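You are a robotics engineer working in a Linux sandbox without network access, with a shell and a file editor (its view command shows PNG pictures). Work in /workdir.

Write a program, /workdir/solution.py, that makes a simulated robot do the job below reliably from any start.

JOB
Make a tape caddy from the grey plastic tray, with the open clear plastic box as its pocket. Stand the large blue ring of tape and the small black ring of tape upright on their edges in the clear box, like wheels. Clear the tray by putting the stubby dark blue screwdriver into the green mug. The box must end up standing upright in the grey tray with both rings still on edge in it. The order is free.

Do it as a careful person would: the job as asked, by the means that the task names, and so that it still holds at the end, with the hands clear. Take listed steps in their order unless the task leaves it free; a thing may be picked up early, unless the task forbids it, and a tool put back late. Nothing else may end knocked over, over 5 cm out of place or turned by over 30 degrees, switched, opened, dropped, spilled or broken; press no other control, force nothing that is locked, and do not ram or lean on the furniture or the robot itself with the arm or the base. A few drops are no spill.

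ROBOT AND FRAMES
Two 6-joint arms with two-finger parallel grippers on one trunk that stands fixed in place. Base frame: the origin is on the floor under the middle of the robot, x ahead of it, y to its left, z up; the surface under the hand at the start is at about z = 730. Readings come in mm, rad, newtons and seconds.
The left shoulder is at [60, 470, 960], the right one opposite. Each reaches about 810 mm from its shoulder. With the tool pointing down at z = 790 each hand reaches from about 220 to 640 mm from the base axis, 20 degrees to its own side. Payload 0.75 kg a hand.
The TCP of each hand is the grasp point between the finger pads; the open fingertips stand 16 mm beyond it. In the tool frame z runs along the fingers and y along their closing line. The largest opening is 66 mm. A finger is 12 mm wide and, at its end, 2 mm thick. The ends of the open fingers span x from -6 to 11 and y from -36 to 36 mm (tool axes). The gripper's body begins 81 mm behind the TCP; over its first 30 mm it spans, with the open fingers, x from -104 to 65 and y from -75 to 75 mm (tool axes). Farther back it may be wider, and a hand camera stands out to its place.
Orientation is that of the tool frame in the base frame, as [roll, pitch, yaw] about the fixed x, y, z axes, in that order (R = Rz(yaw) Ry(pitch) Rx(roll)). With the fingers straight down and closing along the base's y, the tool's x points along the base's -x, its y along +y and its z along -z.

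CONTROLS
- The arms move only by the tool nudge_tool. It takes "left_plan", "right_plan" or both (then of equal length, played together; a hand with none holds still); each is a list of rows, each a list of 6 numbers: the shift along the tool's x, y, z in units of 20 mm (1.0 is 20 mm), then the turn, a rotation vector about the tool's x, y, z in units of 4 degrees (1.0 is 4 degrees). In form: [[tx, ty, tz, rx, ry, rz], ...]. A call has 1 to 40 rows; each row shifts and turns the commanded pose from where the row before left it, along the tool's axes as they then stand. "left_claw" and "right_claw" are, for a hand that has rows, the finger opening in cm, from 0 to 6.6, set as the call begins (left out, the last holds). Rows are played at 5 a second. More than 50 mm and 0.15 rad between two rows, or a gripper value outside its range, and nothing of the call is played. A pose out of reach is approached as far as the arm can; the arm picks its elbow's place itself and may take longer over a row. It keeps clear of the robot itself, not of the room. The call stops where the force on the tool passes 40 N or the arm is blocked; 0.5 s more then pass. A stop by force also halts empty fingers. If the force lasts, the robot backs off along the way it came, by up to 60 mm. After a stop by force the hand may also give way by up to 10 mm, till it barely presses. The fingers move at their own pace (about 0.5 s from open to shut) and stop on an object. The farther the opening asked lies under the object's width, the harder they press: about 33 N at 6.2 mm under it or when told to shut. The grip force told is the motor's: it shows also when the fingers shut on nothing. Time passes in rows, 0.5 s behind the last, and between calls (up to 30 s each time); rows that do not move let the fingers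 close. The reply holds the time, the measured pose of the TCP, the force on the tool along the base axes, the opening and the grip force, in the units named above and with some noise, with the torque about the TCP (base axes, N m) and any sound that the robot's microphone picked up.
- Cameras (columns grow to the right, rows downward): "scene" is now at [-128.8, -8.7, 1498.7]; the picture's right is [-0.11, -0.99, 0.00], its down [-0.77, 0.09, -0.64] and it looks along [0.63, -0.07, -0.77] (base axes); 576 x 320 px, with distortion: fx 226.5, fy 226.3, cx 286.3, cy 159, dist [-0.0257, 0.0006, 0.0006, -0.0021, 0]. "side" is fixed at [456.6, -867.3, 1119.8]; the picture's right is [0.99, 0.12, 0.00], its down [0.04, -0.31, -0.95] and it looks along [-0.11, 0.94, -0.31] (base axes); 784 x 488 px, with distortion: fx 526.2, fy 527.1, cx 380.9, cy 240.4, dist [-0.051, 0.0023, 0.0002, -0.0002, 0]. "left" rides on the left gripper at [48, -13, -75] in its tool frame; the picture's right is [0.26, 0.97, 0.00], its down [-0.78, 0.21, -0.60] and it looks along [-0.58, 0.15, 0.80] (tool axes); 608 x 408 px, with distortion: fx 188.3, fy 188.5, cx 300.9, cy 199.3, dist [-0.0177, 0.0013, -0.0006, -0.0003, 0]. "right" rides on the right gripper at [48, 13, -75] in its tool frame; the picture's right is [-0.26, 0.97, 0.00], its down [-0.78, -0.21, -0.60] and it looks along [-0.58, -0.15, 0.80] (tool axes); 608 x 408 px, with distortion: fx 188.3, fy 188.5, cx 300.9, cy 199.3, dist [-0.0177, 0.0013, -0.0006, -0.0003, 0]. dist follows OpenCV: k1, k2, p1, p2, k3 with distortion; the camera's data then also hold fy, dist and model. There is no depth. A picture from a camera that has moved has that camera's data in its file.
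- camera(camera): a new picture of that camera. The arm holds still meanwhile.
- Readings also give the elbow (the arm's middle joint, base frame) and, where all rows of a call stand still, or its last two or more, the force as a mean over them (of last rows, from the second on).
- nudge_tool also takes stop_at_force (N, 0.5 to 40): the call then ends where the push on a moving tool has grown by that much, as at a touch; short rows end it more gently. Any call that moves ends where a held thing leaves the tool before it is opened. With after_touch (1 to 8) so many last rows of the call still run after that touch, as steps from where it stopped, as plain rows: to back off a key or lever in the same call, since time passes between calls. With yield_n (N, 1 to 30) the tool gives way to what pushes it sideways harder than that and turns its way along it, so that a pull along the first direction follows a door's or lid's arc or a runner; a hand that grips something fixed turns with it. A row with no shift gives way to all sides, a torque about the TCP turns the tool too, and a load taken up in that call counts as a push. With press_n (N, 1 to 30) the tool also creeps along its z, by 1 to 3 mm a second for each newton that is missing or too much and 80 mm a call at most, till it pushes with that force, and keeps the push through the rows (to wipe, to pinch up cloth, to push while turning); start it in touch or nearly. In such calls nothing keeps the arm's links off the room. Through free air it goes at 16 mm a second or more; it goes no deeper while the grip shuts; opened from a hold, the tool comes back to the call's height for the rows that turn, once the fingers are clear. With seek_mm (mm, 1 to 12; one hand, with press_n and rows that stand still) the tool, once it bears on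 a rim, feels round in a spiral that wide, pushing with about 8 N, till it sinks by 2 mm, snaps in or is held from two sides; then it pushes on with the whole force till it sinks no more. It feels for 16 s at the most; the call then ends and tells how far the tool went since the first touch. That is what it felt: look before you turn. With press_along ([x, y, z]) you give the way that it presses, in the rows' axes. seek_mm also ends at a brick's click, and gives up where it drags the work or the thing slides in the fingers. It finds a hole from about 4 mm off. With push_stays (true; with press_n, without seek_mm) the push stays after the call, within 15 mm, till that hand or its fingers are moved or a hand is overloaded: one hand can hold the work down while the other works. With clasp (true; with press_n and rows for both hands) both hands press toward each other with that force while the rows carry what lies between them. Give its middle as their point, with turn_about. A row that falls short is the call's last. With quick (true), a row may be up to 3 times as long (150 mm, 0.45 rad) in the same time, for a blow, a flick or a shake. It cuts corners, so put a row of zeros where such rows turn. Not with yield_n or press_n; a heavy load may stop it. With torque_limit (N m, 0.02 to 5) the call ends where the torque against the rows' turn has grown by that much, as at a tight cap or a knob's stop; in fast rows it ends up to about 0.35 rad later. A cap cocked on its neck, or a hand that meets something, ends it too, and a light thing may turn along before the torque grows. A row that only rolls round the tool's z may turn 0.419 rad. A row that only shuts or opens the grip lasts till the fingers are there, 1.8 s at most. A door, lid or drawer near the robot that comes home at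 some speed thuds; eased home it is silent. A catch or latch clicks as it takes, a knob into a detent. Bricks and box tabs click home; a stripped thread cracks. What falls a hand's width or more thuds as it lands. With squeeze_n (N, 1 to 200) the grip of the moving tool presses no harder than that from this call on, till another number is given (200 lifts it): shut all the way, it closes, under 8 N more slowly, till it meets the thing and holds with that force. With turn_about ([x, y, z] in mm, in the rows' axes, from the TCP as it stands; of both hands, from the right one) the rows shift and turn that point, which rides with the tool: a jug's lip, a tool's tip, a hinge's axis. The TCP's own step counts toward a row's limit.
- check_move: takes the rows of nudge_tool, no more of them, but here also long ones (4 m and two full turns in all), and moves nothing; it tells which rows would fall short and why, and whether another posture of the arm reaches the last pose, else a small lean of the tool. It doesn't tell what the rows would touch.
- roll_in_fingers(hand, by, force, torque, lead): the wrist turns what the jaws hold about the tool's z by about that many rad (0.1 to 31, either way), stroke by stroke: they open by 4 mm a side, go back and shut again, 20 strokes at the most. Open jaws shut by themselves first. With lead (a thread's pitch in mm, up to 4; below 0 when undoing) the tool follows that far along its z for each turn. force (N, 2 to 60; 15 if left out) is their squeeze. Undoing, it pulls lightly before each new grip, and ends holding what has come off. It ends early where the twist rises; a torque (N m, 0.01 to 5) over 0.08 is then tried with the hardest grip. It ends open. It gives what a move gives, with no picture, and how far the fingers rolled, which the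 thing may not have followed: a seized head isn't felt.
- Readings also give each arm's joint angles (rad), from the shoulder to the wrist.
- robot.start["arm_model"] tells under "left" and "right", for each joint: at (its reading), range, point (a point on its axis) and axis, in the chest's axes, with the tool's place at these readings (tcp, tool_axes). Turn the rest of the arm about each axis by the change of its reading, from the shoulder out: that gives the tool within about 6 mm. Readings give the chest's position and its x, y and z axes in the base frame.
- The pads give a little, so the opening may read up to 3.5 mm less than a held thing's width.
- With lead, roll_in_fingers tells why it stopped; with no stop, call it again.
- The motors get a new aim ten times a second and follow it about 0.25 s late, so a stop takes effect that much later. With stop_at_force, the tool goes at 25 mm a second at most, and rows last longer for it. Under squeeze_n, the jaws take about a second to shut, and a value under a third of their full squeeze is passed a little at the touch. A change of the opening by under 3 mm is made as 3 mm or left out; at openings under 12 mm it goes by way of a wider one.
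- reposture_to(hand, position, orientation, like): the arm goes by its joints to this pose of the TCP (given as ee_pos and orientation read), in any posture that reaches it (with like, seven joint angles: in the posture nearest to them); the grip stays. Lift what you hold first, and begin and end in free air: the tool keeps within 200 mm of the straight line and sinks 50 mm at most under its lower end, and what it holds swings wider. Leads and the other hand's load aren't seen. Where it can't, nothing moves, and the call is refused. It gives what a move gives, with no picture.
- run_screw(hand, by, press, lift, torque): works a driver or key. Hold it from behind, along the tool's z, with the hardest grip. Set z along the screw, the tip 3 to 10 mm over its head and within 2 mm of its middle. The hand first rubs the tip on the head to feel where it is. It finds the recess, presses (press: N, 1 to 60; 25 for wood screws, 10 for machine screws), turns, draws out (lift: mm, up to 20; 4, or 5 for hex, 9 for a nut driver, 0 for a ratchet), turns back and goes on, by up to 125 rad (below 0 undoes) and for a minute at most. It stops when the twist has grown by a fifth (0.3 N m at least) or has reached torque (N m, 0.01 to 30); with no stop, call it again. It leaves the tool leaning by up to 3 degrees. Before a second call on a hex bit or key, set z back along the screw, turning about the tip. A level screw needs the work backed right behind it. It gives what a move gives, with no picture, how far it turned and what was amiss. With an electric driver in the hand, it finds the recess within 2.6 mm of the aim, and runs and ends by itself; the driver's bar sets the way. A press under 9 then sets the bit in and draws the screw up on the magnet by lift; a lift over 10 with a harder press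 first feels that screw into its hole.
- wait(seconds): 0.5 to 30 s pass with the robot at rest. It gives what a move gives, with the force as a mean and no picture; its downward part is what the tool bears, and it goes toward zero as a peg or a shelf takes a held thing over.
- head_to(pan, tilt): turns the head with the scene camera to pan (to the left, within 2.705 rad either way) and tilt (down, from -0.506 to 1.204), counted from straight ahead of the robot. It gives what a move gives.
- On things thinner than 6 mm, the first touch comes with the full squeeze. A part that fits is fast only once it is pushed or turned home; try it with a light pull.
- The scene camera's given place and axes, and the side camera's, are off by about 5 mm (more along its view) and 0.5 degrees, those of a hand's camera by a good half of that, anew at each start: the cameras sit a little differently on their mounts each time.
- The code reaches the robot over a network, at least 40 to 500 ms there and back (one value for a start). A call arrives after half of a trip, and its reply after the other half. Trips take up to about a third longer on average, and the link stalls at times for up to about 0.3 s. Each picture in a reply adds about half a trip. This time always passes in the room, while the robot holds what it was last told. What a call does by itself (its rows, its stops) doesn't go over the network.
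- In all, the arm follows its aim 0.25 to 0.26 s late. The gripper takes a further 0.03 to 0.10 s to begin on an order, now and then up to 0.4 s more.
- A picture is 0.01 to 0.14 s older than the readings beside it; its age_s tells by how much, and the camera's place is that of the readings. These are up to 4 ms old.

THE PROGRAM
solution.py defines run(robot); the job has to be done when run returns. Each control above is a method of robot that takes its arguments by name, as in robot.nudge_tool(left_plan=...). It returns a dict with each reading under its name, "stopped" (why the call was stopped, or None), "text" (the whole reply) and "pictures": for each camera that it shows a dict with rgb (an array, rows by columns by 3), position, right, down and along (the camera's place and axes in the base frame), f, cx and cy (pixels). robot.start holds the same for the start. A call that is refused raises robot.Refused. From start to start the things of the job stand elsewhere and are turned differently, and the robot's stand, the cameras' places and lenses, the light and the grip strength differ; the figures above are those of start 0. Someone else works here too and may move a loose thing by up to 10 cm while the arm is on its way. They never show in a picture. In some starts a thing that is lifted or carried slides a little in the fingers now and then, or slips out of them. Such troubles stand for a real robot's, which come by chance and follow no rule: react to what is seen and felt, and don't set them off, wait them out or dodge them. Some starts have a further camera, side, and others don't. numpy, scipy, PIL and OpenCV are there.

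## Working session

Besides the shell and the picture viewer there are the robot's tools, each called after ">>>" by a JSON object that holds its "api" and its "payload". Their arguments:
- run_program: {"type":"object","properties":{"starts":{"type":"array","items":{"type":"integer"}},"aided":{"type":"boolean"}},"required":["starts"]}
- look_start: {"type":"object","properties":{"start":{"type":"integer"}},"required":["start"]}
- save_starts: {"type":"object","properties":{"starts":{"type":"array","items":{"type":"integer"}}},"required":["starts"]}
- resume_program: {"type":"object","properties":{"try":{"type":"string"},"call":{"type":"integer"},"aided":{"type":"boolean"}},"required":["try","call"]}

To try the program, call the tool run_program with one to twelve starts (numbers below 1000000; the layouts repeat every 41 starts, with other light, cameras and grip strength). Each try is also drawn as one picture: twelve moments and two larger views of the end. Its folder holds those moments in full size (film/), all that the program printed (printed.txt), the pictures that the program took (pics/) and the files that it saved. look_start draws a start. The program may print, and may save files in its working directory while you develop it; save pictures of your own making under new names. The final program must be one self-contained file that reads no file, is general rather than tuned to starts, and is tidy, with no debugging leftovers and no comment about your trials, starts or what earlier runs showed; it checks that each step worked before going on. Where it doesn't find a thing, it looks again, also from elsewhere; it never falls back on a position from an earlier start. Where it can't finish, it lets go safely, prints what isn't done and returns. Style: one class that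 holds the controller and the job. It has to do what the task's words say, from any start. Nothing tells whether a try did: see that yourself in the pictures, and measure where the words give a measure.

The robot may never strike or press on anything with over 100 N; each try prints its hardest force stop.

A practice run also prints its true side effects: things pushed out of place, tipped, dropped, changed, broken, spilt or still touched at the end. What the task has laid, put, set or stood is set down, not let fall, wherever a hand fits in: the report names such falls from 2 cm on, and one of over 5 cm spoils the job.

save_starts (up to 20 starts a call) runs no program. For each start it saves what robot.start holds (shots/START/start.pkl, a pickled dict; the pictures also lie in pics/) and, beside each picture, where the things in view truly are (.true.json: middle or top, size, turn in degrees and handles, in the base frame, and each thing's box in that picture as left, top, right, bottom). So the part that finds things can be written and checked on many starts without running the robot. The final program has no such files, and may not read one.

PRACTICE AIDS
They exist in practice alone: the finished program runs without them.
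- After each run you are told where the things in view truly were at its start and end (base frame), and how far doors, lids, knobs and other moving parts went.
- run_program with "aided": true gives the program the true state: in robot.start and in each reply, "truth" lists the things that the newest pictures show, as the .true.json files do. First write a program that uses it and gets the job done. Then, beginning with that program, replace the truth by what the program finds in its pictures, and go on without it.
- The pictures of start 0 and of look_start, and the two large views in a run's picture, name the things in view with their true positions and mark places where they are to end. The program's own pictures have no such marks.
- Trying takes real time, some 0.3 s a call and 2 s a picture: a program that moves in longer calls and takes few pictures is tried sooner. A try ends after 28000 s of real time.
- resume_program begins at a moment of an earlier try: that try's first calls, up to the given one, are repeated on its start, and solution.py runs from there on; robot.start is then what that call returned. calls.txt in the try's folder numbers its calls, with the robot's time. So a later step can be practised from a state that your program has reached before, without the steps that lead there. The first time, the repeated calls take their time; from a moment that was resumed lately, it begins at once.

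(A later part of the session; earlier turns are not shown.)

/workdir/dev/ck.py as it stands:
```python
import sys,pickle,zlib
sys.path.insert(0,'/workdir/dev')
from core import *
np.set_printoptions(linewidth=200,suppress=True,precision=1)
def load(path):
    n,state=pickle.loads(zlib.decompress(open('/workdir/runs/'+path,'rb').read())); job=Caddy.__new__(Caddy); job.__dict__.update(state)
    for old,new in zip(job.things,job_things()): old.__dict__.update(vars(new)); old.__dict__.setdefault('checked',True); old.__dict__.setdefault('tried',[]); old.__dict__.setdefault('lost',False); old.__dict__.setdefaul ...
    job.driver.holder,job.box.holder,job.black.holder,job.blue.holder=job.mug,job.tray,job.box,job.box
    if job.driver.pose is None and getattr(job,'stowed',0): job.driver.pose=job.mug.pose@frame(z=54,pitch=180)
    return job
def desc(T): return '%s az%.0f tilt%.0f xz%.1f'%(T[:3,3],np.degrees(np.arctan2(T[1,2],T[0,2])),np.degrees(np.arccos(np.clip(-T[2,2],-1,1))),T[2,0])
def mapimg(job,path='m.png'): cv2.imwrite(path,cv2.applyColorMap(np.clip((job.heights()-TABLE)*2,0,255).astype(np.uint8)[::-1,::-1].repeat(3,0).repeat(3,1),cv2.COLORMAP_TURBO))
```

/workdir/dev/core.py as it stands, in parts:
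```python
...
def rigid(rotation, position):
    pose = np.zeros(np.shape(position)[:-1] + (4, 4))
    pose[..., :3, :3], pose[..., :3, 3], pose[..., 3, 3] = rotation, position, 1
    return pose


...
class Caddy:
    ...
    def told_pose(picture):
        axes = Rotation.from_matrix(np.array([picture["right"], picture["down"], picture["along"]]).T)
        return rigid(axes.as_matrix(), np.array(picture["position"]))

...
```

>>> {"api": "run_program", "payload": {"starts": [300,301,302,303,304,305,306,307,308,309,310,311]}}

```text
start 300: the program ran to its end; ended at 553 s after 212 calls; force stops 0; side effects: none; picture: runs/049_start300/film.png
truly, at the start (base frame, mm): masking tape middle [465.0, -38.0, 742.0], turned -87.0 degrees; spares box top [345.0, -190.0, 734.0], turned -180.0 degrees; insulating tape middle [539.0, -281.0, 739.0], turned -107.0 degrees; stubby screwdriver middle [660.0, -150.0, 750.0], turned 180.0 degrees; mug middle [518.0, 309.0, 777.0], turned 170.0 degrees; spares box middle [345.0, -190.0, 760.0], turned -180.0 degrees; ball tray top [660.0, -150.0, 734.0], turned -90.0 degrees; sponge middle [595.0, 130.0, 746.0]
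truly, at the end (base frame, mm): masking tape middle [654.0, -163.0, 792.0], turned 172.0 degrees; spares box top [654.0, -146.0, 738.0], turned -4.0 degrees; insulating tape middle [646.0, -133.0, 769.0], turned -4.0 degrees; stubby screwdriver middle [540.0, 312.0, 784.0], turned 73.0 degrees; mug middle [518.0, 309.0, 777.0], turned 169.0 degrees; spares box middle [654.0, -146.0, 764.0], turned -4.0 degrees; ball tray top [660.0, -152.0, 734.0], turned -90.0 degrees; lid middle [400.0, -450.0, 748.0], turned 180.0 degrees
truly, parts that move: top pedestal drawer slides from 0 (shut) to 455 (open) mm: 0 at the start, 0 to 0 on the way, 0 at the end
there is no way to set the blue ring down
there is no way to set the blue ring down

start 301: the program ran to its end; ended at 420 s after 182 calls; force stops 0; side effects: none; picture: runs/049_start301/film.png
truly, at the start (base frame, mm): masking tape middle [361.0, 87.0, 742.0], turned 153.0 degrees; spares box top [364.0, -288.0, 734.0], turned -136.0 degrees; insulating tape middle [500.0, -436.0, 739.0], turned 80.0 degrees; stubby screwdriver middle [610.0, -200.0, 750.0], turned 180.0 degrees; mug middle [564.0, 228.0, 777.0], turned -41.0 degrees; spares box middle [364.0, -288.0, 760.0], turned -136.0 degrees; ball tray top [610.0, -200.0, 734.0], turned -90.0 degrees; sponge middle [545.0, 80.0, 746.0]; ball tube cap middle [660.0, 20.0, 868.0], turned 180.0 degrees; ball tube middle [660.0, 20.0, 797.0], turned 180.0 degrees; lid middle [350.0, -500.0, 748.0], turned 180.0 degrees; ball tray middle [610.0, -200.0, 746.0], turned -90.0 degrees; usb stick middle [586.0, -375.0, 734.0], turned -110.0 degrees
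truly, at the end (base frame, mm): masking tape middle [605.0, -211.0, 794.0], turned -2.0 degrees; spares box top [610.0, -199.0, 738.0], turned -1.0 degrees; insulating tape middle [577.0, -184.0, 769.0], turned 0.0 degrees; stubby screwdriver middle [557.0, 243.0, 784.0], turned 46.0 degrees; mug middle [564.0, 228.0, 777.0], turned -41.0 degrees; spares box middle [610.0, -199.0, 764.0], turned -1.0 degrees; ball tray top [609.0, -200.0, 734.0], turned -90.0 degrees; lid middle [350.0, -500.0, 748.0], turned 180.0 degrees
truly, parts that move: space bar slides from 0 (shut) to 1 (open) mm: -0 at the start, -0 to -0 on the way, -0 at the end
the black ring has moved

start 302: the program ran to its end; ended at 513 s after 221 calls; force stops 0; side effects: none; picture: runs/049_start302/film.png
truly, at the start (base frame, mm): masking tape middle [389.0, -124.0, 742.0], turned 33.0 degrees; spares box top [381.0, -318.0, 734.0], turned 168.0 degrees; insulating tape middle [541.0, -381.0, 739.0], turned -61.0 degrees; stubby screwdriver middle [660.0, -200.0, 750.0], turned 180.0 degrees; mug middle [615.0, 258.0, 777.0], turned 16.0 degrees; spares box middle [381.0, -318.0, 760.0], turned 168.0 degrees; ball tray top [660.0, -200.0, 734.0], turned -90.0 degrees; lid middle [400.0, -500.0, 748.0], turned 180.0 degrees; usb stick middle [636.0, -375.0, 734.0], turned -110.0 degrees; sponge middle [595.0, 80.0, 746.0]
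truly, at the end (base frame, mm): masking tape middle [661.0, -212.0, 792.0], turned -179.0 degrees; spares box top [657.0, -200.0, 738.0], turned 1.0 degrees; insulating tape middle [663.0, -185.0, 769.0], turned -180.0 degrees; stubby screwdriver middle [605.0, 254.0, 783.0], turned 28.0 degrees; mug middle [615.0, 258.0, 777.0], turned 16.0 degrees; spares box middle [657.0, -200.0, 764.0], turned 1.0 degrees; ball tray top [660.0, -202.0, 734.0], turned -90.0 degrees; lid middle [400.0, -500.0, 748.0], turned 180.0 degrees
truly, parts that move: top pedestal drawer slides from 0 (shut) to 455 (open) mm: 0 at the start, 0 to 0 on the way, 0 at the end
the screwdriver slipped out of the fingers
the screwdriver slipped out of the fingers

start 303: the program ran to its end; ended at 541 s after 211 calls; force stops 0; side effects: none; picture: runs/049_start303/film.png
truly, at the start (base frame, mm): masking tape middle [320.0, 23.0, 742.0], turned 147.0 degrees; spares box top [352.0, -219.0, 734.0], turned -171.0 degrees; insulating tape middle [392.0, -373.0, 739.0], turned 40.0 degrees; stubby screwdriver middle [610.0, -200.0, 750.0], turned 180.0 degrees; mug middle [432.0, 294.0, 777.0], turned 120.0 degrees; spares box middle [352.0, -219.0, 760.0], turned -171.0 degrees; ball tray top [610.0, -200.0, 734.0], turned -90.0 degrees; lid middle [350.0, -500.0, 748.0], turned 180.0 degrees; ball tray middle [610.0, -200.0, 746.0], turned -90.0 degrees; sponge middle [545.0, 80.0, 746.0]; ball tube cap middle [660.0, 20.0, 868.0], turned 180.0 degrees; usb stick middle [586.0, -375.0, 734.0], turned -110.0 degrees
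truly, at the end (base frame, mm): masking tape middle [607.0, -214.0, 792.0], turned 4.0 degrees; spares box top [606.0, -197.0, 738.0], turned -5.0 degrees; insulating tape middle [591.0, -181.0, 769.0], turned 176.0 degrees; stubby screwdriver middle [438.0, 286.0, 784.0], turned 113.0 degrees; mug middle [432.0, 294.0, 777.0], turned 120.0 degrees; spares box middle [606.0, -197.0, 764.0], turned -5.0 degrees; ball tray top [609.0, -202.0, 734.0], turned -90.0 degrees; lid middle [350.0, -500.0, 748.0], turned 180.0 degrees
truly, parts that move: top pedestal drawer slides from 0 (shut) to 455 (open) mm: 0 at the start, 0 to 0 on the way, 0 at the end; space bar slides from 0 (shut) to 1 (open) mm: -0 at the start, -0 to -0 on the way, -0 at the end; laptop lid turns from 0 (shut) to 135 (open) degrees: 122.3 at the start, 122.3 to 122.3 on the way, 122.3 at the end
the black ring is not where it was

start 304: the program ran to its end; ended at 478 s after 174 calls; force stops 0; side effects: none; picture: runs/049_start304/film.png
truly, at the start (base frame, mm): masking tape middle [468.0, -3.0, 742.0], turned 21.0 degrees; spares box top [402.0, -269.0, 734.0], turned -60.0 degrees; insulating tape middle [527.0, -433.0, 739.0], turned -80.0 degrees; stubby screwdriver middle [660.0, -250.0, 750.0], turned 180.0 degrees; mug middle [589.0, 216.0, 777.0], turned -90.0 degrees; spares box middle [402.0, -269.0, 760.0], turned -60.0 degrees; ball tray top [660.0, -250.0, 734.0], turned -90.0 degrees; sponge middle [595.0, 30.0, 746.0]; ball tube cap middle [710.0, -30.0, 868.0], turned 180.0 degrees; ball tube middle [710.0, -30.0, 797.0], turned 180.0 degrees
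truly, at the end (base frame, mm): masking tape middle [660.0, -263.0, 792.0], turned 175.0 degrees; spares box top [657.0, -248.0, 738.0], turned 174.0 degrees; insulating tape middle [658.0, -234.0, 769.0], turned -5.0 degrees; stubby screwdriver middle [596.0, 235.0, 784.0], turned 26.0 degrees; mug middle [589.0, 216.0, 777.0], turned -90.0 degrees; spares box middle [657.0, -248.0, 764.0], turned 174.0 degrees; ball tray top [662.0, -249.0, 734.0], turned -90.0 degrees; lid middle [400.0, -550.0, 748.0], turned 180.0 degrees
truly, parts that move: top pedestal drawer slides from 0 (shut) to 455 (open) mm: 0 at the start, 0 to 0 on the way, 0 at the end

start 305: the program ran to its end; ended at 486 s after 194 calls; force stops 0; side effects: none; picture: runs/049_start305/film.png
truly, at the start (base frame, mm): masking tape middle [298.0, -101.0, 742.0], turned -109.0 degrees; spares box top [367.0, -290.0, 734.0], turned -127.0 degrees; insulating tape middle [500.0, -370.0, 739.0], turned 180.0 degrees; stubby screwdriver middle [610.0, -200.0, 750.0], turned 180.0 degrees; mug middle [589.0, 254.0, 777.0], turned -120.0 degrees; spares box middle [367.0, -290.0, 760.0], turned -127.0 degrees; ball tray top [610.0, -200.0, 734.0], turned -90.0 degrees; sponge middle [545.0, 80.0, 746.0]; ball tube cap middle [660.0, 20.0, 868.0], turned 180.0 degrees; ball tube middle [660.0, 20.0, 797.0], turned 180.0 degrees; lid middle [350.0, -500.0, 748.0], turned 180.0 degrees
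truly, at the end (base frame, mm): masking tape middle [611.0, -210.0, 792.0], turned 174.0 degrees; spares box top [604.0, -196.0, 738.0], turned -8.0 degrees; insulating tape middle [610.0, -183.0, 769.0], turned 174.0 degrees; stubby screwdriver middle [521.0, 253.0, 784.0], turned 76.0 degrees; mug middle [510.0, 231.0, 777.0], turned -120.0 degrees; spares box middle [604.0, -196.0, 764.0], turned -8.0 degrees; ball tray top [610.0, -201.0, 734.0], turned -90.0 degrees; lid middle [350.0, -500.0, 748.0], turned 180.0 degrees
truly, parts that move: top pedestal drawer slides from 0 (shut) to 455 (open) mm: 0 at the start, 0 to 0 on the way, 0 at the end; space bar slides from 0 (shut) to 1 (open) mm: -0 at the start, -0 to -0 on the way, -0 at the end; middle pedestal drawer slides from 0 (shut) to 455 (open) mm: 0 at the start, 0 to 0 on the way, 0 at the end
the blue ring slipped out of the fingers

start 306: the program ran to its end; ended at 404 s after 174 calls; force stops 0; side effects: none; picture: runs/049_start306/film.png
truly, at the start (base frame, mm): masking tape middle [286.0, -78.0, 742.0], turned 87.0 degrees; spares box top [323.0, -343.0, 734.0], turned -180.0 degrees; insulating tape middle [451.0, -368.0, 739.0], turned 2.0 degrees; stubby screwdriver middle [610.0, -200.0, 750.0], turned 180.0 degrees; mug middle [543.0, 229.0, 777.0], turned 53.0 degrees; spares box middle [323.0, -343.0, 760.0], turned -180.0 degrees; ball tray top [610.0, -200.0, 734.0], turned -90.0 degrees; lid middle [350.0, -500.0, 748.0], turned 180.0 degrees; sponge middle [545.0, 80.0, 746.0]; ball tube cap middle [660.0, 20.0, 868.0], turned 180.0 degrees; usb stick middle [586.0, -375.0, 734.0], turned -110.0 degrees; ball tube middle [660.0, 20.0, 797.0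], turned 180.0 degrees
truly, at the end (base frame, mm): masking tape middle [614.0, -213.0, 792.0], turned 176.0 degrees; spares box top [608.0, -199.0, 738.0], turned -4.0 degrees; insulating tape middle [625.0, -188.0, 769.0], turned -5.0 degrees; stubby screwdriver middle [537.0, 220.0, 783.0], turned 26.0 degrees; mug middle [543.0, 229.0, 777.0], turned 53.0 degrees; spares box middle [608.0, -199.0, 764.0], turned -4.0 degrees; ball tray top [609.0, -202.0, 734.0], turned -90.0 degrees; lid middle [350.0, -500.0, 748.0], turned 180.0 degrees

start 307: the program ran to its end; ended at 379 s after 171 calls; force stops 0; side effects: none; picture: runs/049_start307/film.png
truly, at the start (base frame, mm): masking tape middle [395.0, -88.0, 742.0], turned 132.0 degrees; spares box top [289.0, -327.0, 734.0], turned 114.0 degrees; insulating tape middle [452.0, -389.0, 739.0], turned -132.0 degrees; stubby screwdriver middle [610.0, -200.0, 750.0], turned 180.0 degrees; mug middle [498.0, 232.0, 777.0], turned -86.0 degrees; spares box middle [289.0, -327.0, 760.0], turned 114.0 degrees; ball tray top [610.0, -200.0, 734.0], turned -90.0 degrees; sponge middle [545.0, 80.0, 746.0]; ball tube cap middle [660.0, 20.0, 868.0], turned 180.0 degrees; lid middle [350.0, -500.0, 748.0], turned 180.0 degrees; ball tube middle [660.0, 20.0, 797.0], turned 180.0 degrees; ball tray middle [610.0, -200.0, 746.0], turned -90.0 degrees; usb stick middle [586.0, -375.0, 734.0], turned -110.0 degrees
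truly, at the end (base frame, mm): masking tape middle [593.0, -209.0, 794.0], turned -3.0 degrees; spares box top [604.0, -197.0, 738.0], turned 179.0 degrees; insulating tape middle [601.0, -182.0, 769.0], turned 179.0 degrees; stubby screwdriver middle [500.0, 256.0, 784.0], turned 78.0 degrees; mug middle [498.0, 232.0, 777.0], turned -86.0 degrees; spares box middle [604.0, -197.0, 764.0], turned 179.0 degrees; ball tray top [610.0, -205.0, 734.0], turned -91.0 degrees; lid middle [350.0, -500.0, 748.0], turned 180.0 degrees
truly, parts that move: space bar slides from 0 (shut) to 1 (open) mm: -0 at the start, -0 to -0 on the way, -0 at the end

start 308: the program ran to its end; ended at 550 s after 206 calls; force stops 0; side effects: none; picture: runs/049_start308/film.png
truly, at the start (base frame, mm): masking tape middle [360.0, 42.0, 742.0], turned 95.0 degrees; spares box top [362.0, -222.0, 734.0], turned 163.0 degrees; insulating tape middle [480.0, -340.0, 739.0], turned -93.0 degrees; stubby screwdriver middle [660.0, -150.0, 750.0], turned -180.0 degrees; mug middle [596.0, 286.0, 777.0], turned -35.0 degrees; spares box middle [362.0, -222.0, 760.0], turned 163.0 degrees; ball tray top [660.0, -150.0, 734.0], turned -90.0 degrees; lid middle [400.0, -450.0, 748.0], turned -180.0 degrees; sponge middle [595.0, 130.0, 746.0]; usb stick middle [636.0, -325.0, 734.0], turned -110.0 degrees; ball tube cap middle [710.0, 70.0, 868.0], turned -180.0 degrees; ball tube middle [710.0, 70.0, 797.0], turned -180.0 degrees; ball tray middle [660.0, -150.0, 746.0], turned -90.0 degrees
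truly, at the end (base frame, mm): masking tape middle [664.0, -158.0, 792.0], turned -2.0 degrees; spares box top [657.0, -147.0, 738.0], turned -3.0 degrees; insulating tape middle [655.0, -131.0, 769.0], turned -3.0 degrees; stubby screwdriver middle [583.0, 303.0, 783.0], turned 69.0 degrees; mug middle [596.0, 286.0, 777.0], turned -35.0 degrees; spares box middle [657.0, -147.0, 764.0], turned -3.0 degrees; ball tray top [664.0, -148.0, 734.0], turned -90.0 degrees; lid middle [400.0, -450.0, 748.0], turned -180.0 degrees
truly, parts that move: top pedestal drawer slides from 0 (shut) to 455 (open) mm: 0 at the start, 0 to 0 on the way, 0 at the end; middle pedestal drawer slides from 0 (shut) to 455 (open) mm: 0 at the start, 0 to 0 on the way, 0 at the end
the screwdriver slipped out of the fingers

start 309: the program ran to its end; ended at 451 s after 195 calls; force stops 0; side effects: none; picture: runs/049_start309/film.png
truly, at the start (base frame, mm): masking tape middle [443.0, 54.0, 742.0], turned 13.0 degrees; spares box top [402.0, -189.0, 734.0], turned -10.0 degrees; insulating tape middle [547.0, -356.0, 739.0], turned -23.0 degrees; stubby screwdriver middle [660.0, -150.0, 750.0], turned -180.0 degrees; mug middle [485.0, 277.0, 777.0], turned 178.0 degrees; spares box middle [402.0, -189.0, 760.0], turned -10.0 degrees; ball tray top [660.0, -150.0, 734.0], turned -90.0 degrees; lid middle [400.0, -450.0, 748.0], turned -180.0 degrees; usb stick middle [636.0, -325.0, 734.0], turned -110.0 degrees; ball tray middle [660.0, -150.0, 746.0], turned -90.0 degrees
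truly, at the end (base frame, mm): masking tape middle [657.0, -162.0, 794.0], turned 175.0 degrees; spares box top [652.0, -144.0, 738.0], turned 174.0 degrees; insulating tape middle [655.0, -131.0, 768.0], turned 6.0 degrees; stubby screwdriver middle [501.0, 282.0, 783.0], turned 99.0 degrees; mug middle [485.0, 277.0, 777.0], turned 178.0 degrees; spares box middle [652.0, -144.0, 764.0], turned 174.0 degrees; ball tray top [663.0, -149.0, 734.0], turned -90.0 degrees; lid middle [400.0, -450.0, 748.0], turned -180.0 degrees
truly, parts that move: top pedestal drawer slides from 0 (shut) to 455 (open) mm: 0 at the start, 0 to 0 on the way, 0 at the end
the black ring has slid to the fingertips

start 310: the program ran to its end; ended at 466 s after 178 calls; force stops 0; side effects: none; picture: runs/049_start310/film.png
truly, at the start (base frame, mm): masking tape middle [378.0, -58.0, 742.0], turned -88.0 degrees; spares box top [377.0, -229.0, 734.0], turned 33.0 degrees; insulating tape middle [410.0, -362.0, 739.0], turned 82.0 degrees; stubby screwdriver middle [610.0, -200.0, 750.0], turned -180.0 degrees; mug middle [543.0, 206.0, 777.0], turned -154.0 degrees; spares box middle [377.0, -229.0, 760.0], turned 33.0 degrees; ball tray top [610.0, -200.0, 734.0], turned -90.0 degrees; sponge middle [545.0, 80.0, 746.0]; ball tube cap middle [660.0, 20.0, 868.0], turned -180.0 degrees; ball tube middle [660.0, 20.0, 797.0], turned -180.0 degrees; lid middle [350.0, -500.0, 748.0], turned -180.0 degrees; usb stick middle [586.0, -375.0, 734.0], turned -110.0 degrees; ball tray middle [610.0, -200.0, 746.0], turned -90.0 degrees
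truly, at the end (base frame, mm): masking tape middle [610.0, -209.0, 794.0], turned -6.0 degrees; spares box top [608.0, -196.0, 738.0], turned 173.0 degrees; insulating tape middle [606.0, -180.0, 769.0], turned -6.0 degrees; stubby screwdriver middle [564.0, 219.0, 783.0], turned 58.0 degrees; mug middle [543.0, 206.0, 777.0], turned -154.0 degrees; spares box middle [608.0, -196.0, 764.0], turned 173.0 degrees; ball tray top [610.0, -201.0, 734.0], turned -90.0 degrees; lid middle [350.0, -500.0, 748.0], turned -180.0 degrees

start 311: the program ran to its end; ended at 489 s after 203 calls; force stops 0; side effects: none; picture: runs/049_start311/film.png
truly, at the start (base frame, mm): masking tape middle [275.0, 37.0, 742.0], turned -4.0 degrees; spares box top [317.0, -192.0, 734.0], turned 137.0 degrees; insulating tape middle [461.0, -285.0, 739.0], turned -64.0 degrees; stubby screwdriver middle [610.0, -150.0, 750.0], turned -180.0 degrees; mug middle [595.0, 277.0, 777.0], turned -26.0 degrees; spares box middle [317.0, -192.0, 760.0], turned 137.0 degrees; ball tray top [610.0, -150.0, 734.0], turned -90.0 degrees; ball tube cap middle [660.0, 70.0, 868.0], turned -180.0 degrees; sponge middle [545.0, 130.0, 746.0]; lid middle [350.0, -450.0, 748.0], turned -180.0 degrees; ball tube middle [660.0, 70.0, 797.0], turned -180.0 degrees; usb stick middle [586.0, -325.0, 734.0], turned -110.0 degrees; ball tray middle [610.0, -150.0, 746.0], turned -90.0 degrees
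truly, at the end (base frame, mm): masking tape middle [609.0, -206.0, 792.0], turned -164.0 degrees; spares box top [610.0, -190.0, 738.0], turned 15.0 degrees; insulating tape middle [592.0, -181.0, 769.0], turned 15.0 degrees; stubby screwdriver middle [586.0, 287.0, 783.0], turned 22.0 degrees; mug middle [595.0, 277.0, 777.0], turned -25.0 degrees; spares box middle [610.0, -190.0, 764.0], turned 15.0 degrees; ball tray top [612.0, -166.0, 734.0], turned -86.0 degrees; lid middle [350.0, -450.0, 748.0], turned -180.0 degrees
the screwdriver slipped out of the fingers
there is no way to move the box
there is no way to move the box
there is no way to move the box
there is no way to move the box
```

View /workdir/runs/049_start311/film.png

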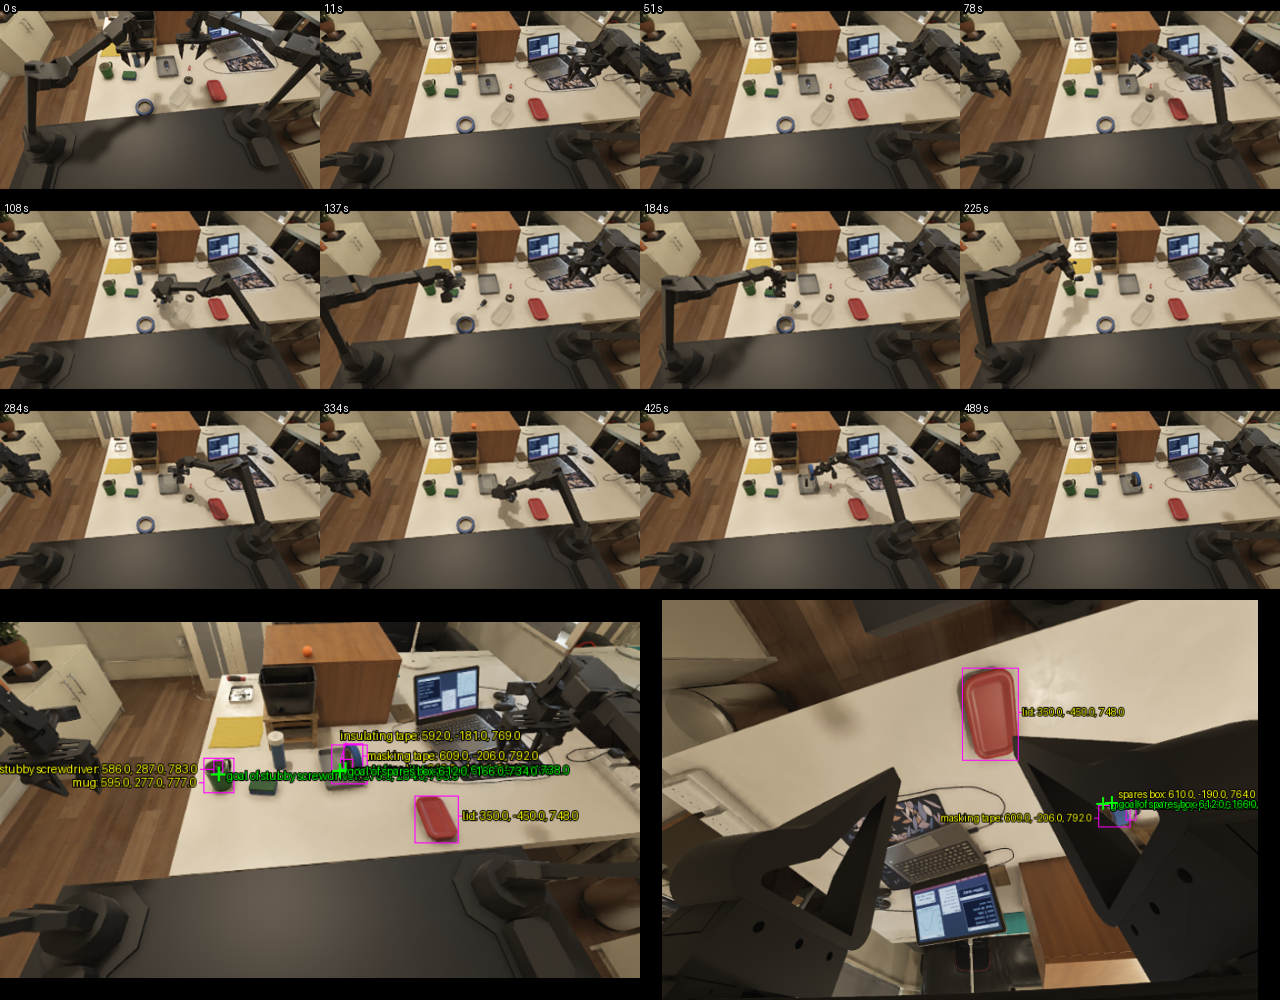

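```bash
cd /workdir/runs/049_start311; ls; ls pics | wc -l; ls pics | grep png | tr '\n' ' '; cat printed.txt; cut -c1-200 calls.txt | sed -n 60,140p
```

```text
calls.txt
film
film.png
pics
printed.txt
solution.py
116
000_left.png 000_right.png 000_scene.png 000_side.png 008_scene.png 011_left.png 013_left.png 016_left.png 020_left.png 024_right.png 027_right.png 029_right.png 032_right.png 036_right.png 039_right.png 042_right.png 044_right.png 050_right.png 053_right.png 061_right.png 068_left.png 071_left.png 078_left.png 085_left.png 089_left.png 093_left.png 098_left.png 102_left.png 105_left.png 107_left.png 117_left.png 121_right.png 123_right.png 129_right.png 133_right.png 144_right.png 146_right.png 149_right.png 157_right.png 161_right.png 168_right.png 172_right.png 174_right.png 182_right.png 186_right.png 196_right.png 199_right.png 202_right.png 207_right.png 211_right.png 213_right.png 215_right.png 226_right.png 229_right.png 231_right.png 234_right.png 236_right.png 238_right.png the screwdriver slipped out of the fingers
there is no way to move the box
there is no way to move the box
there is no way to move the box
there is no way to move the box
60 151.8 s nudge_tool
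61 151.9 s camera
62 156.7 s nudge_tool
63 159.2 s nudge_tool
64 167.9 s nudge_tool
65 173.7 s nudge_tool
66 173.9 s camera
67 184.0 s nudge_tool
68 191.3 s nudge_tool
69 191.4 s camera
70 193.6 s nudge_tool
71 194.6 s nudge_tool
72 194.8 s camera
73 196.1 s nudge_tool
74 198.0 s nudge_tool
75 199.6 s nudge_tool
76 201.5 s nudge_tool
77 201.6 s camera
78 210.5 s nudge_tool
79 217.9 s nudge_tool
80 218.0 s camera
81 225.3 s nudge_tool
82 225.4 s camera
83 233.1 s nudge_tool
84 233.2 s camera
85 235.4 s nudge_tool
86 237.5 s nudge_tool
87 239.5 s nudge_tool
88 241.4 s nudge_tool
89 243.0 s nudge_tool
90 244.8 s nudge_tool
91 247.4 s nudge_tool
92 248.9 s nudge_tool
93 249.0 s camera
94 254.4 s nudge_tool
95 258.9 s nudge_tool
96 259.0 s camera
97 261.2 s nudge_tool
98 261.3 s camera
99 263.0 s nudge_tool
100 264.8 s nudge_tool
101 266.4 s nudge_tool
102 268.3 s nudge_tool
103 268.4 s camera
104 277.2 s nudge_tool
105 284.1 s nudge_tool
106 284.2 s camera
107 286.4 s nudge_tool
108 287.4 s nudge_tool
109 288.9 s nudge_tool
110 290.1 s nudge_tool
111 291.7 s nudge_tool
112 293.4 s nudge_tool
113 295.0 s nudge_tool
114 297.7 s nudge_tool
115 299.1 s nudge_tool
116 299.2 s camera
117 307.6 s nudge_tool
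118 307.7 s camera
119 309.5 s nudge_tool
120 310.5 s nudge_tool
121 310.6 s camera
122 312.0 s nudge_tool
123 313.0 s nudge_tool
124 314.8 s nudge_tool
125 317.1 s nudge_tool
126 318.7 s nudge_tool
127 320.6 s nudge_tool
128 320.7 s camera
129 331.0 s nudge_tool
130 333.8 s nudge_tool
131 333.9 s camera
132 337.0 s nudge_tool
133 338.4 s nudge_tool
134 340.1 s nudge_tool
135 341.5 s nudge_tool
136 344.1 s nudge_tool
137 345.6 s nudge_tool
138 345.7 s camera
139 348.3 s nudge_tool
140 355.0 s nudge_tool
```

```bash
cd /workdir/runs/049_start311/pics; python3 - <<'E'
import cv2,numpy as np
names=['121_right','123_right','129_right','133_right','144_right','202_right','215_right','226_right','229_right','231_right','236_right','238_right']
ims=[]
for n in names:
    im=cv2.imread(n+'.png'); cv2.putText(im,n,(5,400),0,.7,(0,255,255),2); ims.append(im)
cv2.imwrite('/workdir/dev/m.png',np.vstack([np.hstack(ims[i:i+3]) for i in range(0,12,3)]))
E
cut -c1-200 ../calls.txt | sed -n 140,210p | tr '\n' ';'
```

```text
140 355.0 s nudge_tool;141 355.1 s camera;142 357.1 s nudge_tool;143 357.2 s camera;144 358.6 s nudge_tool;145 359.6 s nudge_tool;146 360.6 s nudge_tool;147 361.7 s nudge_tool;148 363.5 s nudge_tool;149 365.4 s nudge_tool;150 367.2 s nudge_tool;151 367.3 s camera;152 376.1 s nudge_tool;153 378.0 s nudge_tool;154 378.1 s camera;155 379.7 s nudge_tool;156 381.1 s nudge_tool;157 382.6 s nudge_tool;158 384.2 s nudge_tool;159 385.9 s nudge_tool;160 387.3 s nudge_tool;161 388.8 s nudge_tool;162 391.4 s nudge_tool;163 392.9 s nudge_tool;164 393.0 s camera;165 398.6 s nudge_tool;166 398.7 s camera;167 400.7 s nudge_tool;168 401.7 s nudge_tool;169 401.9 s camera;170 403.3 s nudge_tool;171 405.1 s nudge_tool;172 406.8 s nudge_tool;173 408.6 s nudge_tool;174 408.7 s camera;175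 417.6 s nudge_tool;176 424.9 s nudge_tool;177 425.0 s camera;178 430.1 s nudge_tool;179 430.2 s camera;180 435.0 s nudge_tool;181 435.1 s camera;182 436.6 s nudge_tool;183 438.0 s nudge_tool;184 439.5 s nudge_tool;185 441.1 s nudge_tool;186 442.5 s nudge_tool;187 444.2 s nudge_tool;188 445.8 s nudge_tool;189 448.4 s nudge_tool;190 449.9 s nudge_tool;191 450.0 s camera;192 452.7 s nudge_tool;193 459.6 s nudge_tool;194 459.7 s camera;195 469.4 s nudge_tool;196 469.5 s camera;197 472.5 s nudge_tool;198 472.6 s camera;199 475.3 s nudge_tool;200 475.4 s camera;201 483.4 s nudge_tool;202 483.6 s camera;203 488.8 s nudge_tool;
```

View /workdir/dev/m.png

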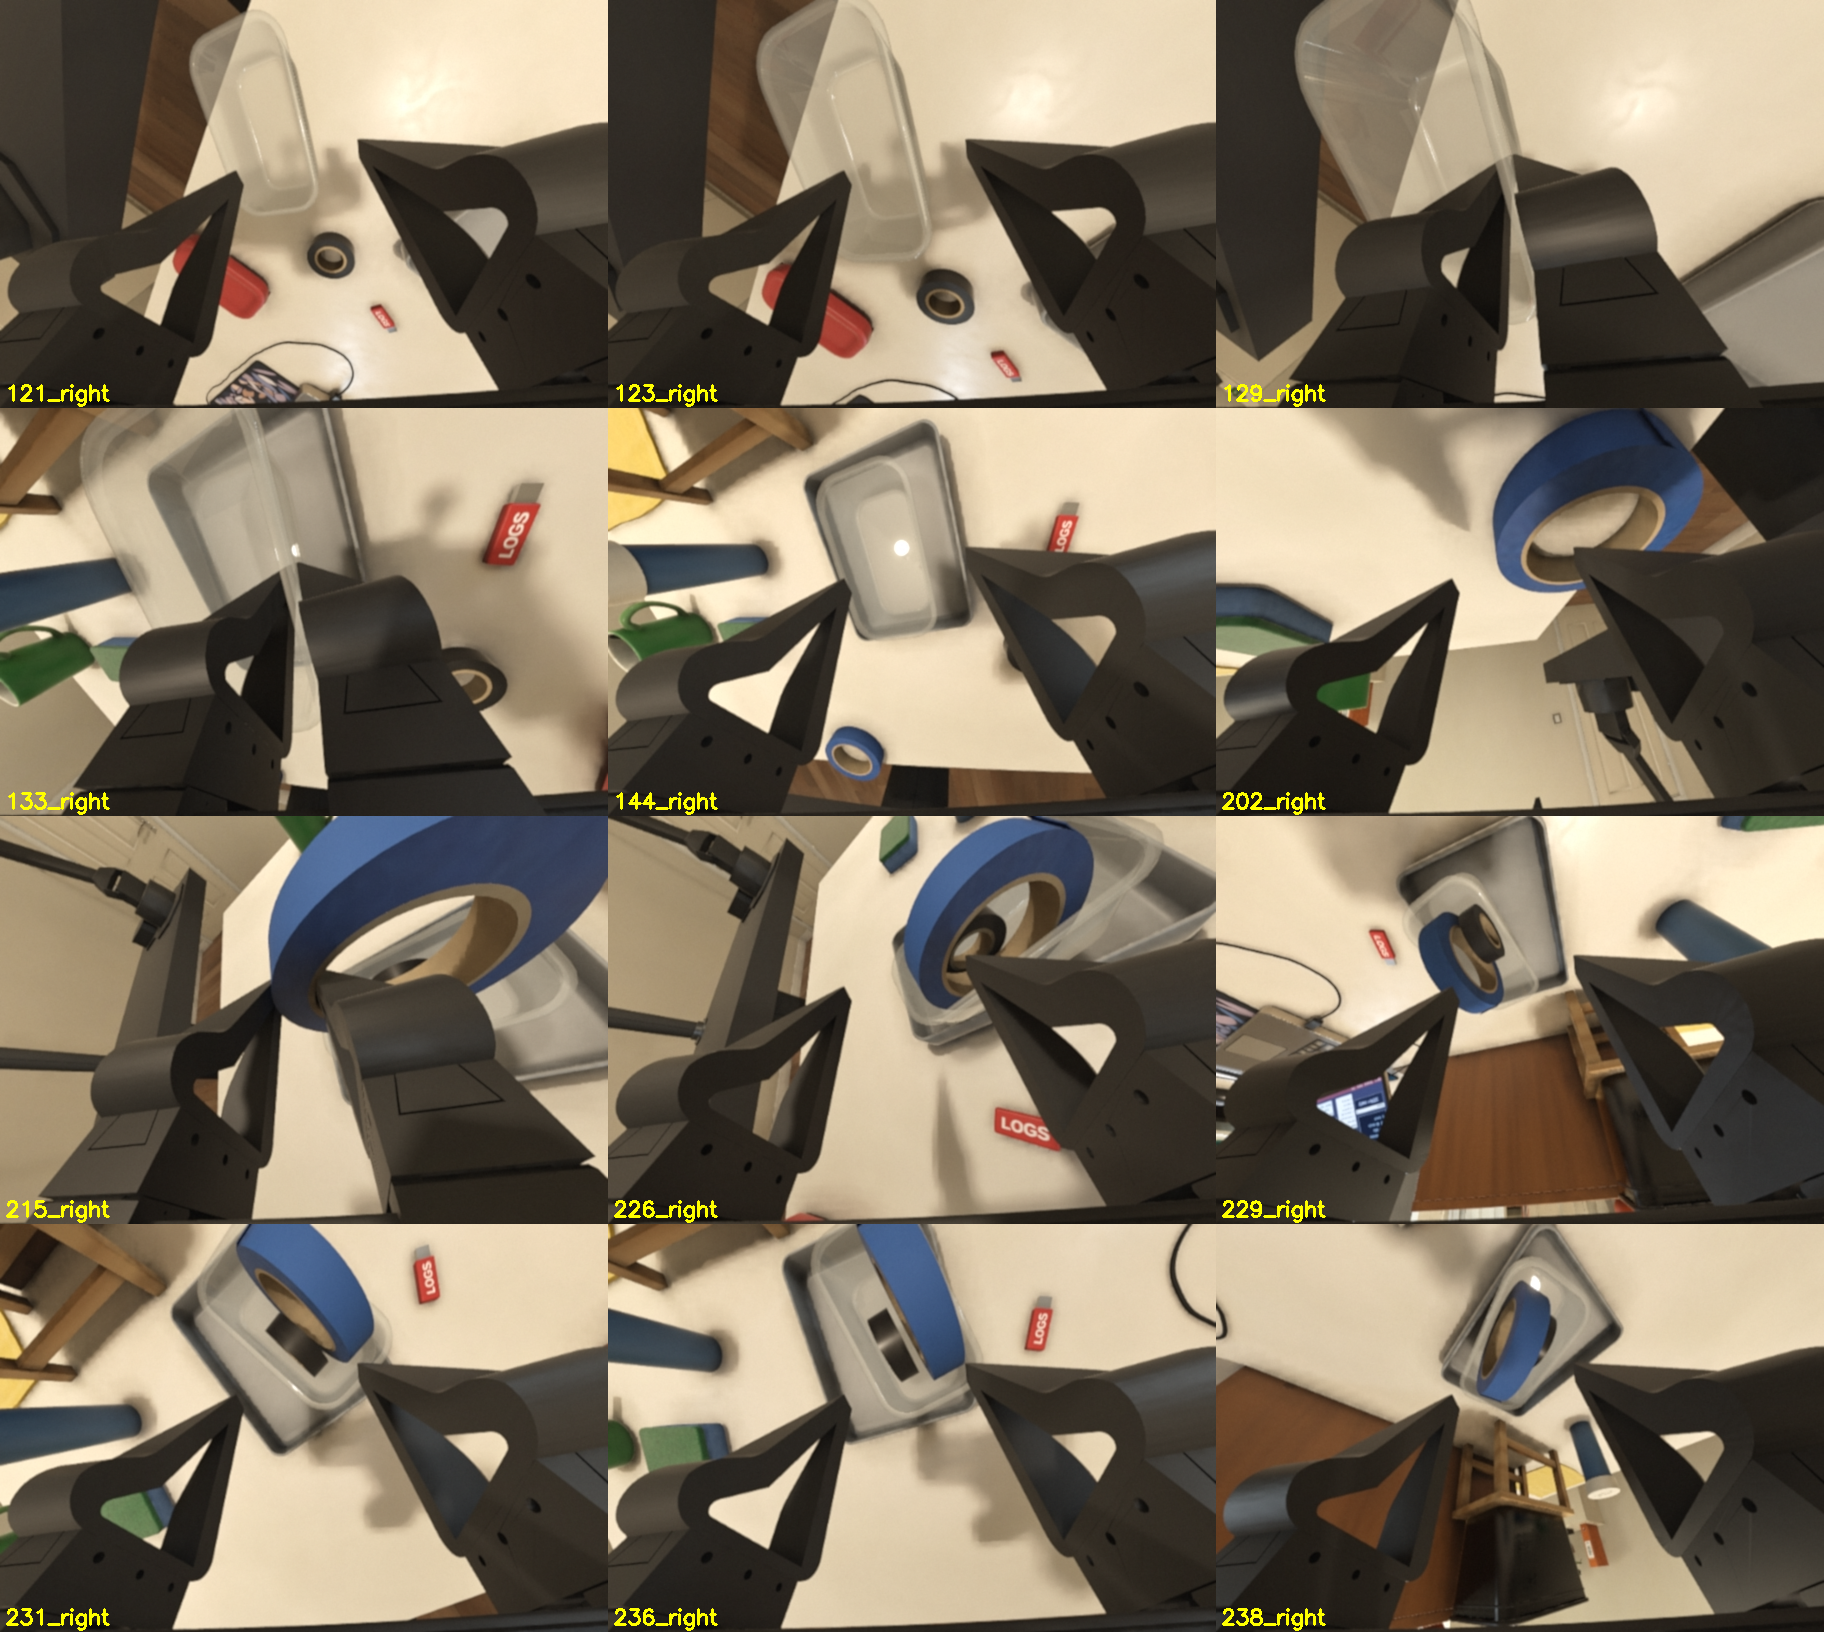

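```bash
cd /workdir/runs/049_start311/pics; python3 - <<'E'
import cv2,numpy as np,json,sys
sys.path.insert(0,'/workdir/dev')
from ck import *
names=['186_right','196_right','199_right','202_right','207_right','211_right','213_right','215_right','226_right']
ims=[]
p0=json.load(open('000_right.json')); print(p0.keys())
for n in names:
    im=cv2.imread(n+'.png'); cv2.putText(im,n,(5,400),0,.7,(0,255,255),2); ims.append(im)
    p=json.load(open(n+'.json')); C=Caddy.told_pose(p)
    M=rigid(Rotation.from_matrix(np.array([[-0.26,0.97,0],[-0.78,-0.21,-0.6],[-0.58,-0.15,0.8]]).T).as_matrix(),np.array([48,13,-75.]))
    T=C@inv(M); print(n,desc(T),'y',T[:3,1])
cv2.imwrite('/workdir/dev/m.png',np.vstack([np.hstack(ims[i:i+3]) for i in range(0,9,3)]))
E
```

```text
dict_keys(['position', 'right', 'down', 'along', 'f', 'cx', 'cy', 'fy', 'dist', 'model', 'age_s'])
186_right [ 592.5 -128.8  871.2] az-3 tilt26 xz0.4 y [ 0.  -1.   0.1]
196_right [ 576.2 -132.2  893.2] az-4 tilt25 xz0.4 y [ 0.1 -1.   0.1]
199_right [329.    2.6 822.7] az109 tilt29 xz-0.5 y [-0.9 -0.4 -0.1]
202_right [319.5  31.2 778.1] az108 tilt30 xz-0.5 y [-0.9 -0.4 -0.1]
207_right [311.2  53.  779.5] az109 tilt30 xz-0.5 y [-0.9 -0.4 -0.1]
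211_right [ 556.  -165.4  872.8] az106 tilt58 xz0.8 y [ 0.9  0.  -0.4]
213_right [ 616.  -266.   884.5] az38 tilt29 xz0.5 y [ 0.7 -0.7  0.1]
215_right [ 554.5 -164.5  877.1] az103 tilt61 xz0.8 y [ 0.9  0.  -0.4]
226_right [ 557.4 -246.5  829.8] az104 tilt61 xz0.8 y [ 0.9  0.  -0.3]
```

View /workdir/dev/m.png

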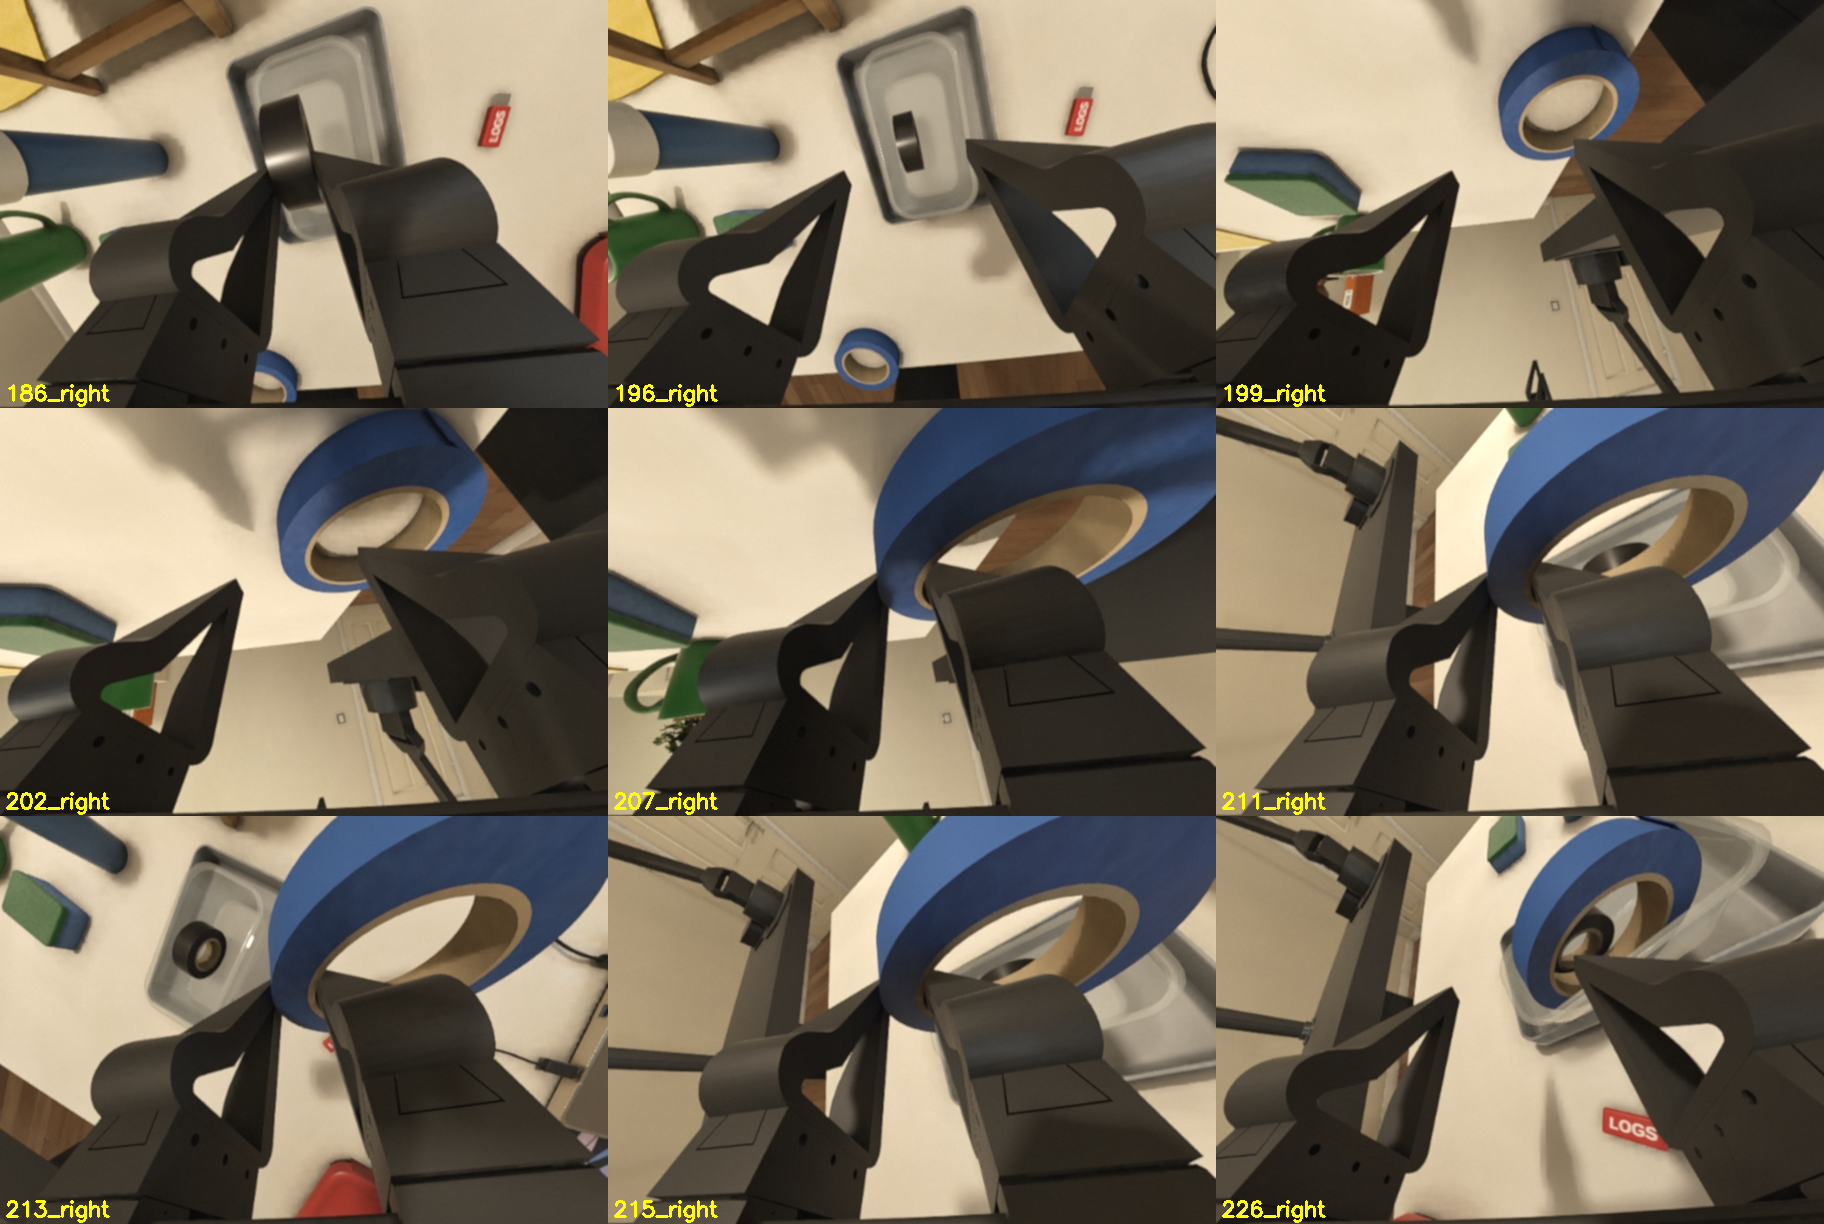

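```bash
cd /workdir/dev; cat > wd.py <<'E'
import glob,numpy as np,pickle
from scipy.spatial.transform import Rotation
np.set_printoptions(linewidth=200,suppress=True,precision=1)
rows=[]
for d in sorted(glob.glob('/workdir/runs/03[3-9]*')+glob.glob('/workdir/runs/04*')):
    try: L=pickle.load(open(d+'/log.pkl','rb'))
    except Exception: continue
    def truth(n,step,name):
        while 0<=n<len(L):
            for t in L[n][2].get('truth') or []:
                if t['name']==name and 'centre' in t and L[n][0]=='camera': return np.array(t['centre'])
            n+=step
    for n,(name,kw,r) in enumerate(L):
        for h in ('right','left'):
            if name=='nudge_tool' and kw.get(h+'_claw') in (4.0,2.6) and L[n-1][1].get(h+'_claw',0)>0 and r[h+'_ee_pos'][2]>765:
                a,b=truth(n,-1,'spares box'),truth(n,1,'spares box')
                if a is None or b is None: continue
                R=Rotation.from_euler('xyz',r[h+'_orientation']).as_matrix()
                rows.append((np.linalg.norm(b-a),d[-14:],h,kw[h+'_claw'],n,R[2].round(2).tolist(),r[h+'_ee_pos'][2],b-a,np.array(L[n+1][2][h+'_force'])))
rows.sort(key=lambda r:-r[0])
print(len(rows),np.percentile([r[0] for r in rows],[50,75,90,95,100]))
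for r in rows[:14]: print(*r[1:])
print('yz',np.percentile([abs(r[5][1]) for r in rows],[0,5,25,50,75,95,100]).round(2).tolist(),'zz',np.percentile([abs(r[5][2]) for r in rows],[0,5,25,50,75,95,100]).round(2).tolist(), sum(r[3]==2.6 for r in rows))
E
python3 wd.py
```

```text
107 [0.  0.  1.  2.2 7.3]
s/046_start217 right 4.0 163 [0.6, 0.75, -0.28] 821.8 [ 2. -7.  0.] [ 19.1   0.9 -11.4]
s/046_start106 right 4.0 182 [0.78, -0.34, -0.52] 802.1 [5. 2. 0.] [21.2  4.1 -9.9]
s/036_start147 right 4.0 201 [0.78, -0.37, -0.5] 803.2 [5. 1. 0.] [ 23.2   5.4 -10.9]
s/034_start127 right 4.0 179 [0.57, 0.76, -0.3] 831.7 [ 1. -3.  0.] [ 16.3   2.7 -10.4]
ns/040_start64 right 4.0 199 [0.75, 0.61, -0.26] 826.2 [-3.  0.  0.] [-20.8   1.1   7.6]
s/036_start143 right 4.0 173 [0.76, 0.56, -0.33] 820.1 [-2.  1.  0.] [ 24.9   1.9 -11.4]
ns/039_start73 right 4.0 297 [0.67, 0.7, -0.26] 823.3 [ 0. -2.  0.] [ 20.6   8.2 -12. ]
s/042_start161 right 4.0 206 [0.57, 0.75, -0.32] 832.3 [ 1. -1.  0.] [ 23.3   2.7 -11.2]
s/034_start106 right 4.0 181 [0.7, -0.54, -0.47] 810.1 [1. 0. 0.] [ 1.4  2.4 -6.8]
s/035_start129 right 4.0 184 [0.57, 0.75, -0.34] 826.6 [-1.  0.  0.] [ 23.5   1.5 -11.9]
s/035_start131 right 4.0 165 [0.45, 0.85, -0.28] 829.9 [-1.  0.  0.] [ 1.3  0.4 -3.2]
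s/036_start146 right 4.0 172 [0.69, 0.6, -0.4] 820.7 [-1.  0.  0.] [ 19.7   1.5 -11.2]
s/036_start148 right 4.0 168 [0.75, 0.57, -0.33] 825.3 [0. 1. 0.] [ 21.8   4.2 -10.6]
s/036_start149 right 4.0 163 [0.67, 0.57, -0.47] 806.5 [1. 0. 0.] [ 18.2   4.  -10.4]
yz [0.01, 0.03, 0.57, 0.7, 0.76, 0.87, 0.97] zz [0.12, 0.19, 0.26, 0.34, 0.42, 0.51, 0.78] 1
```

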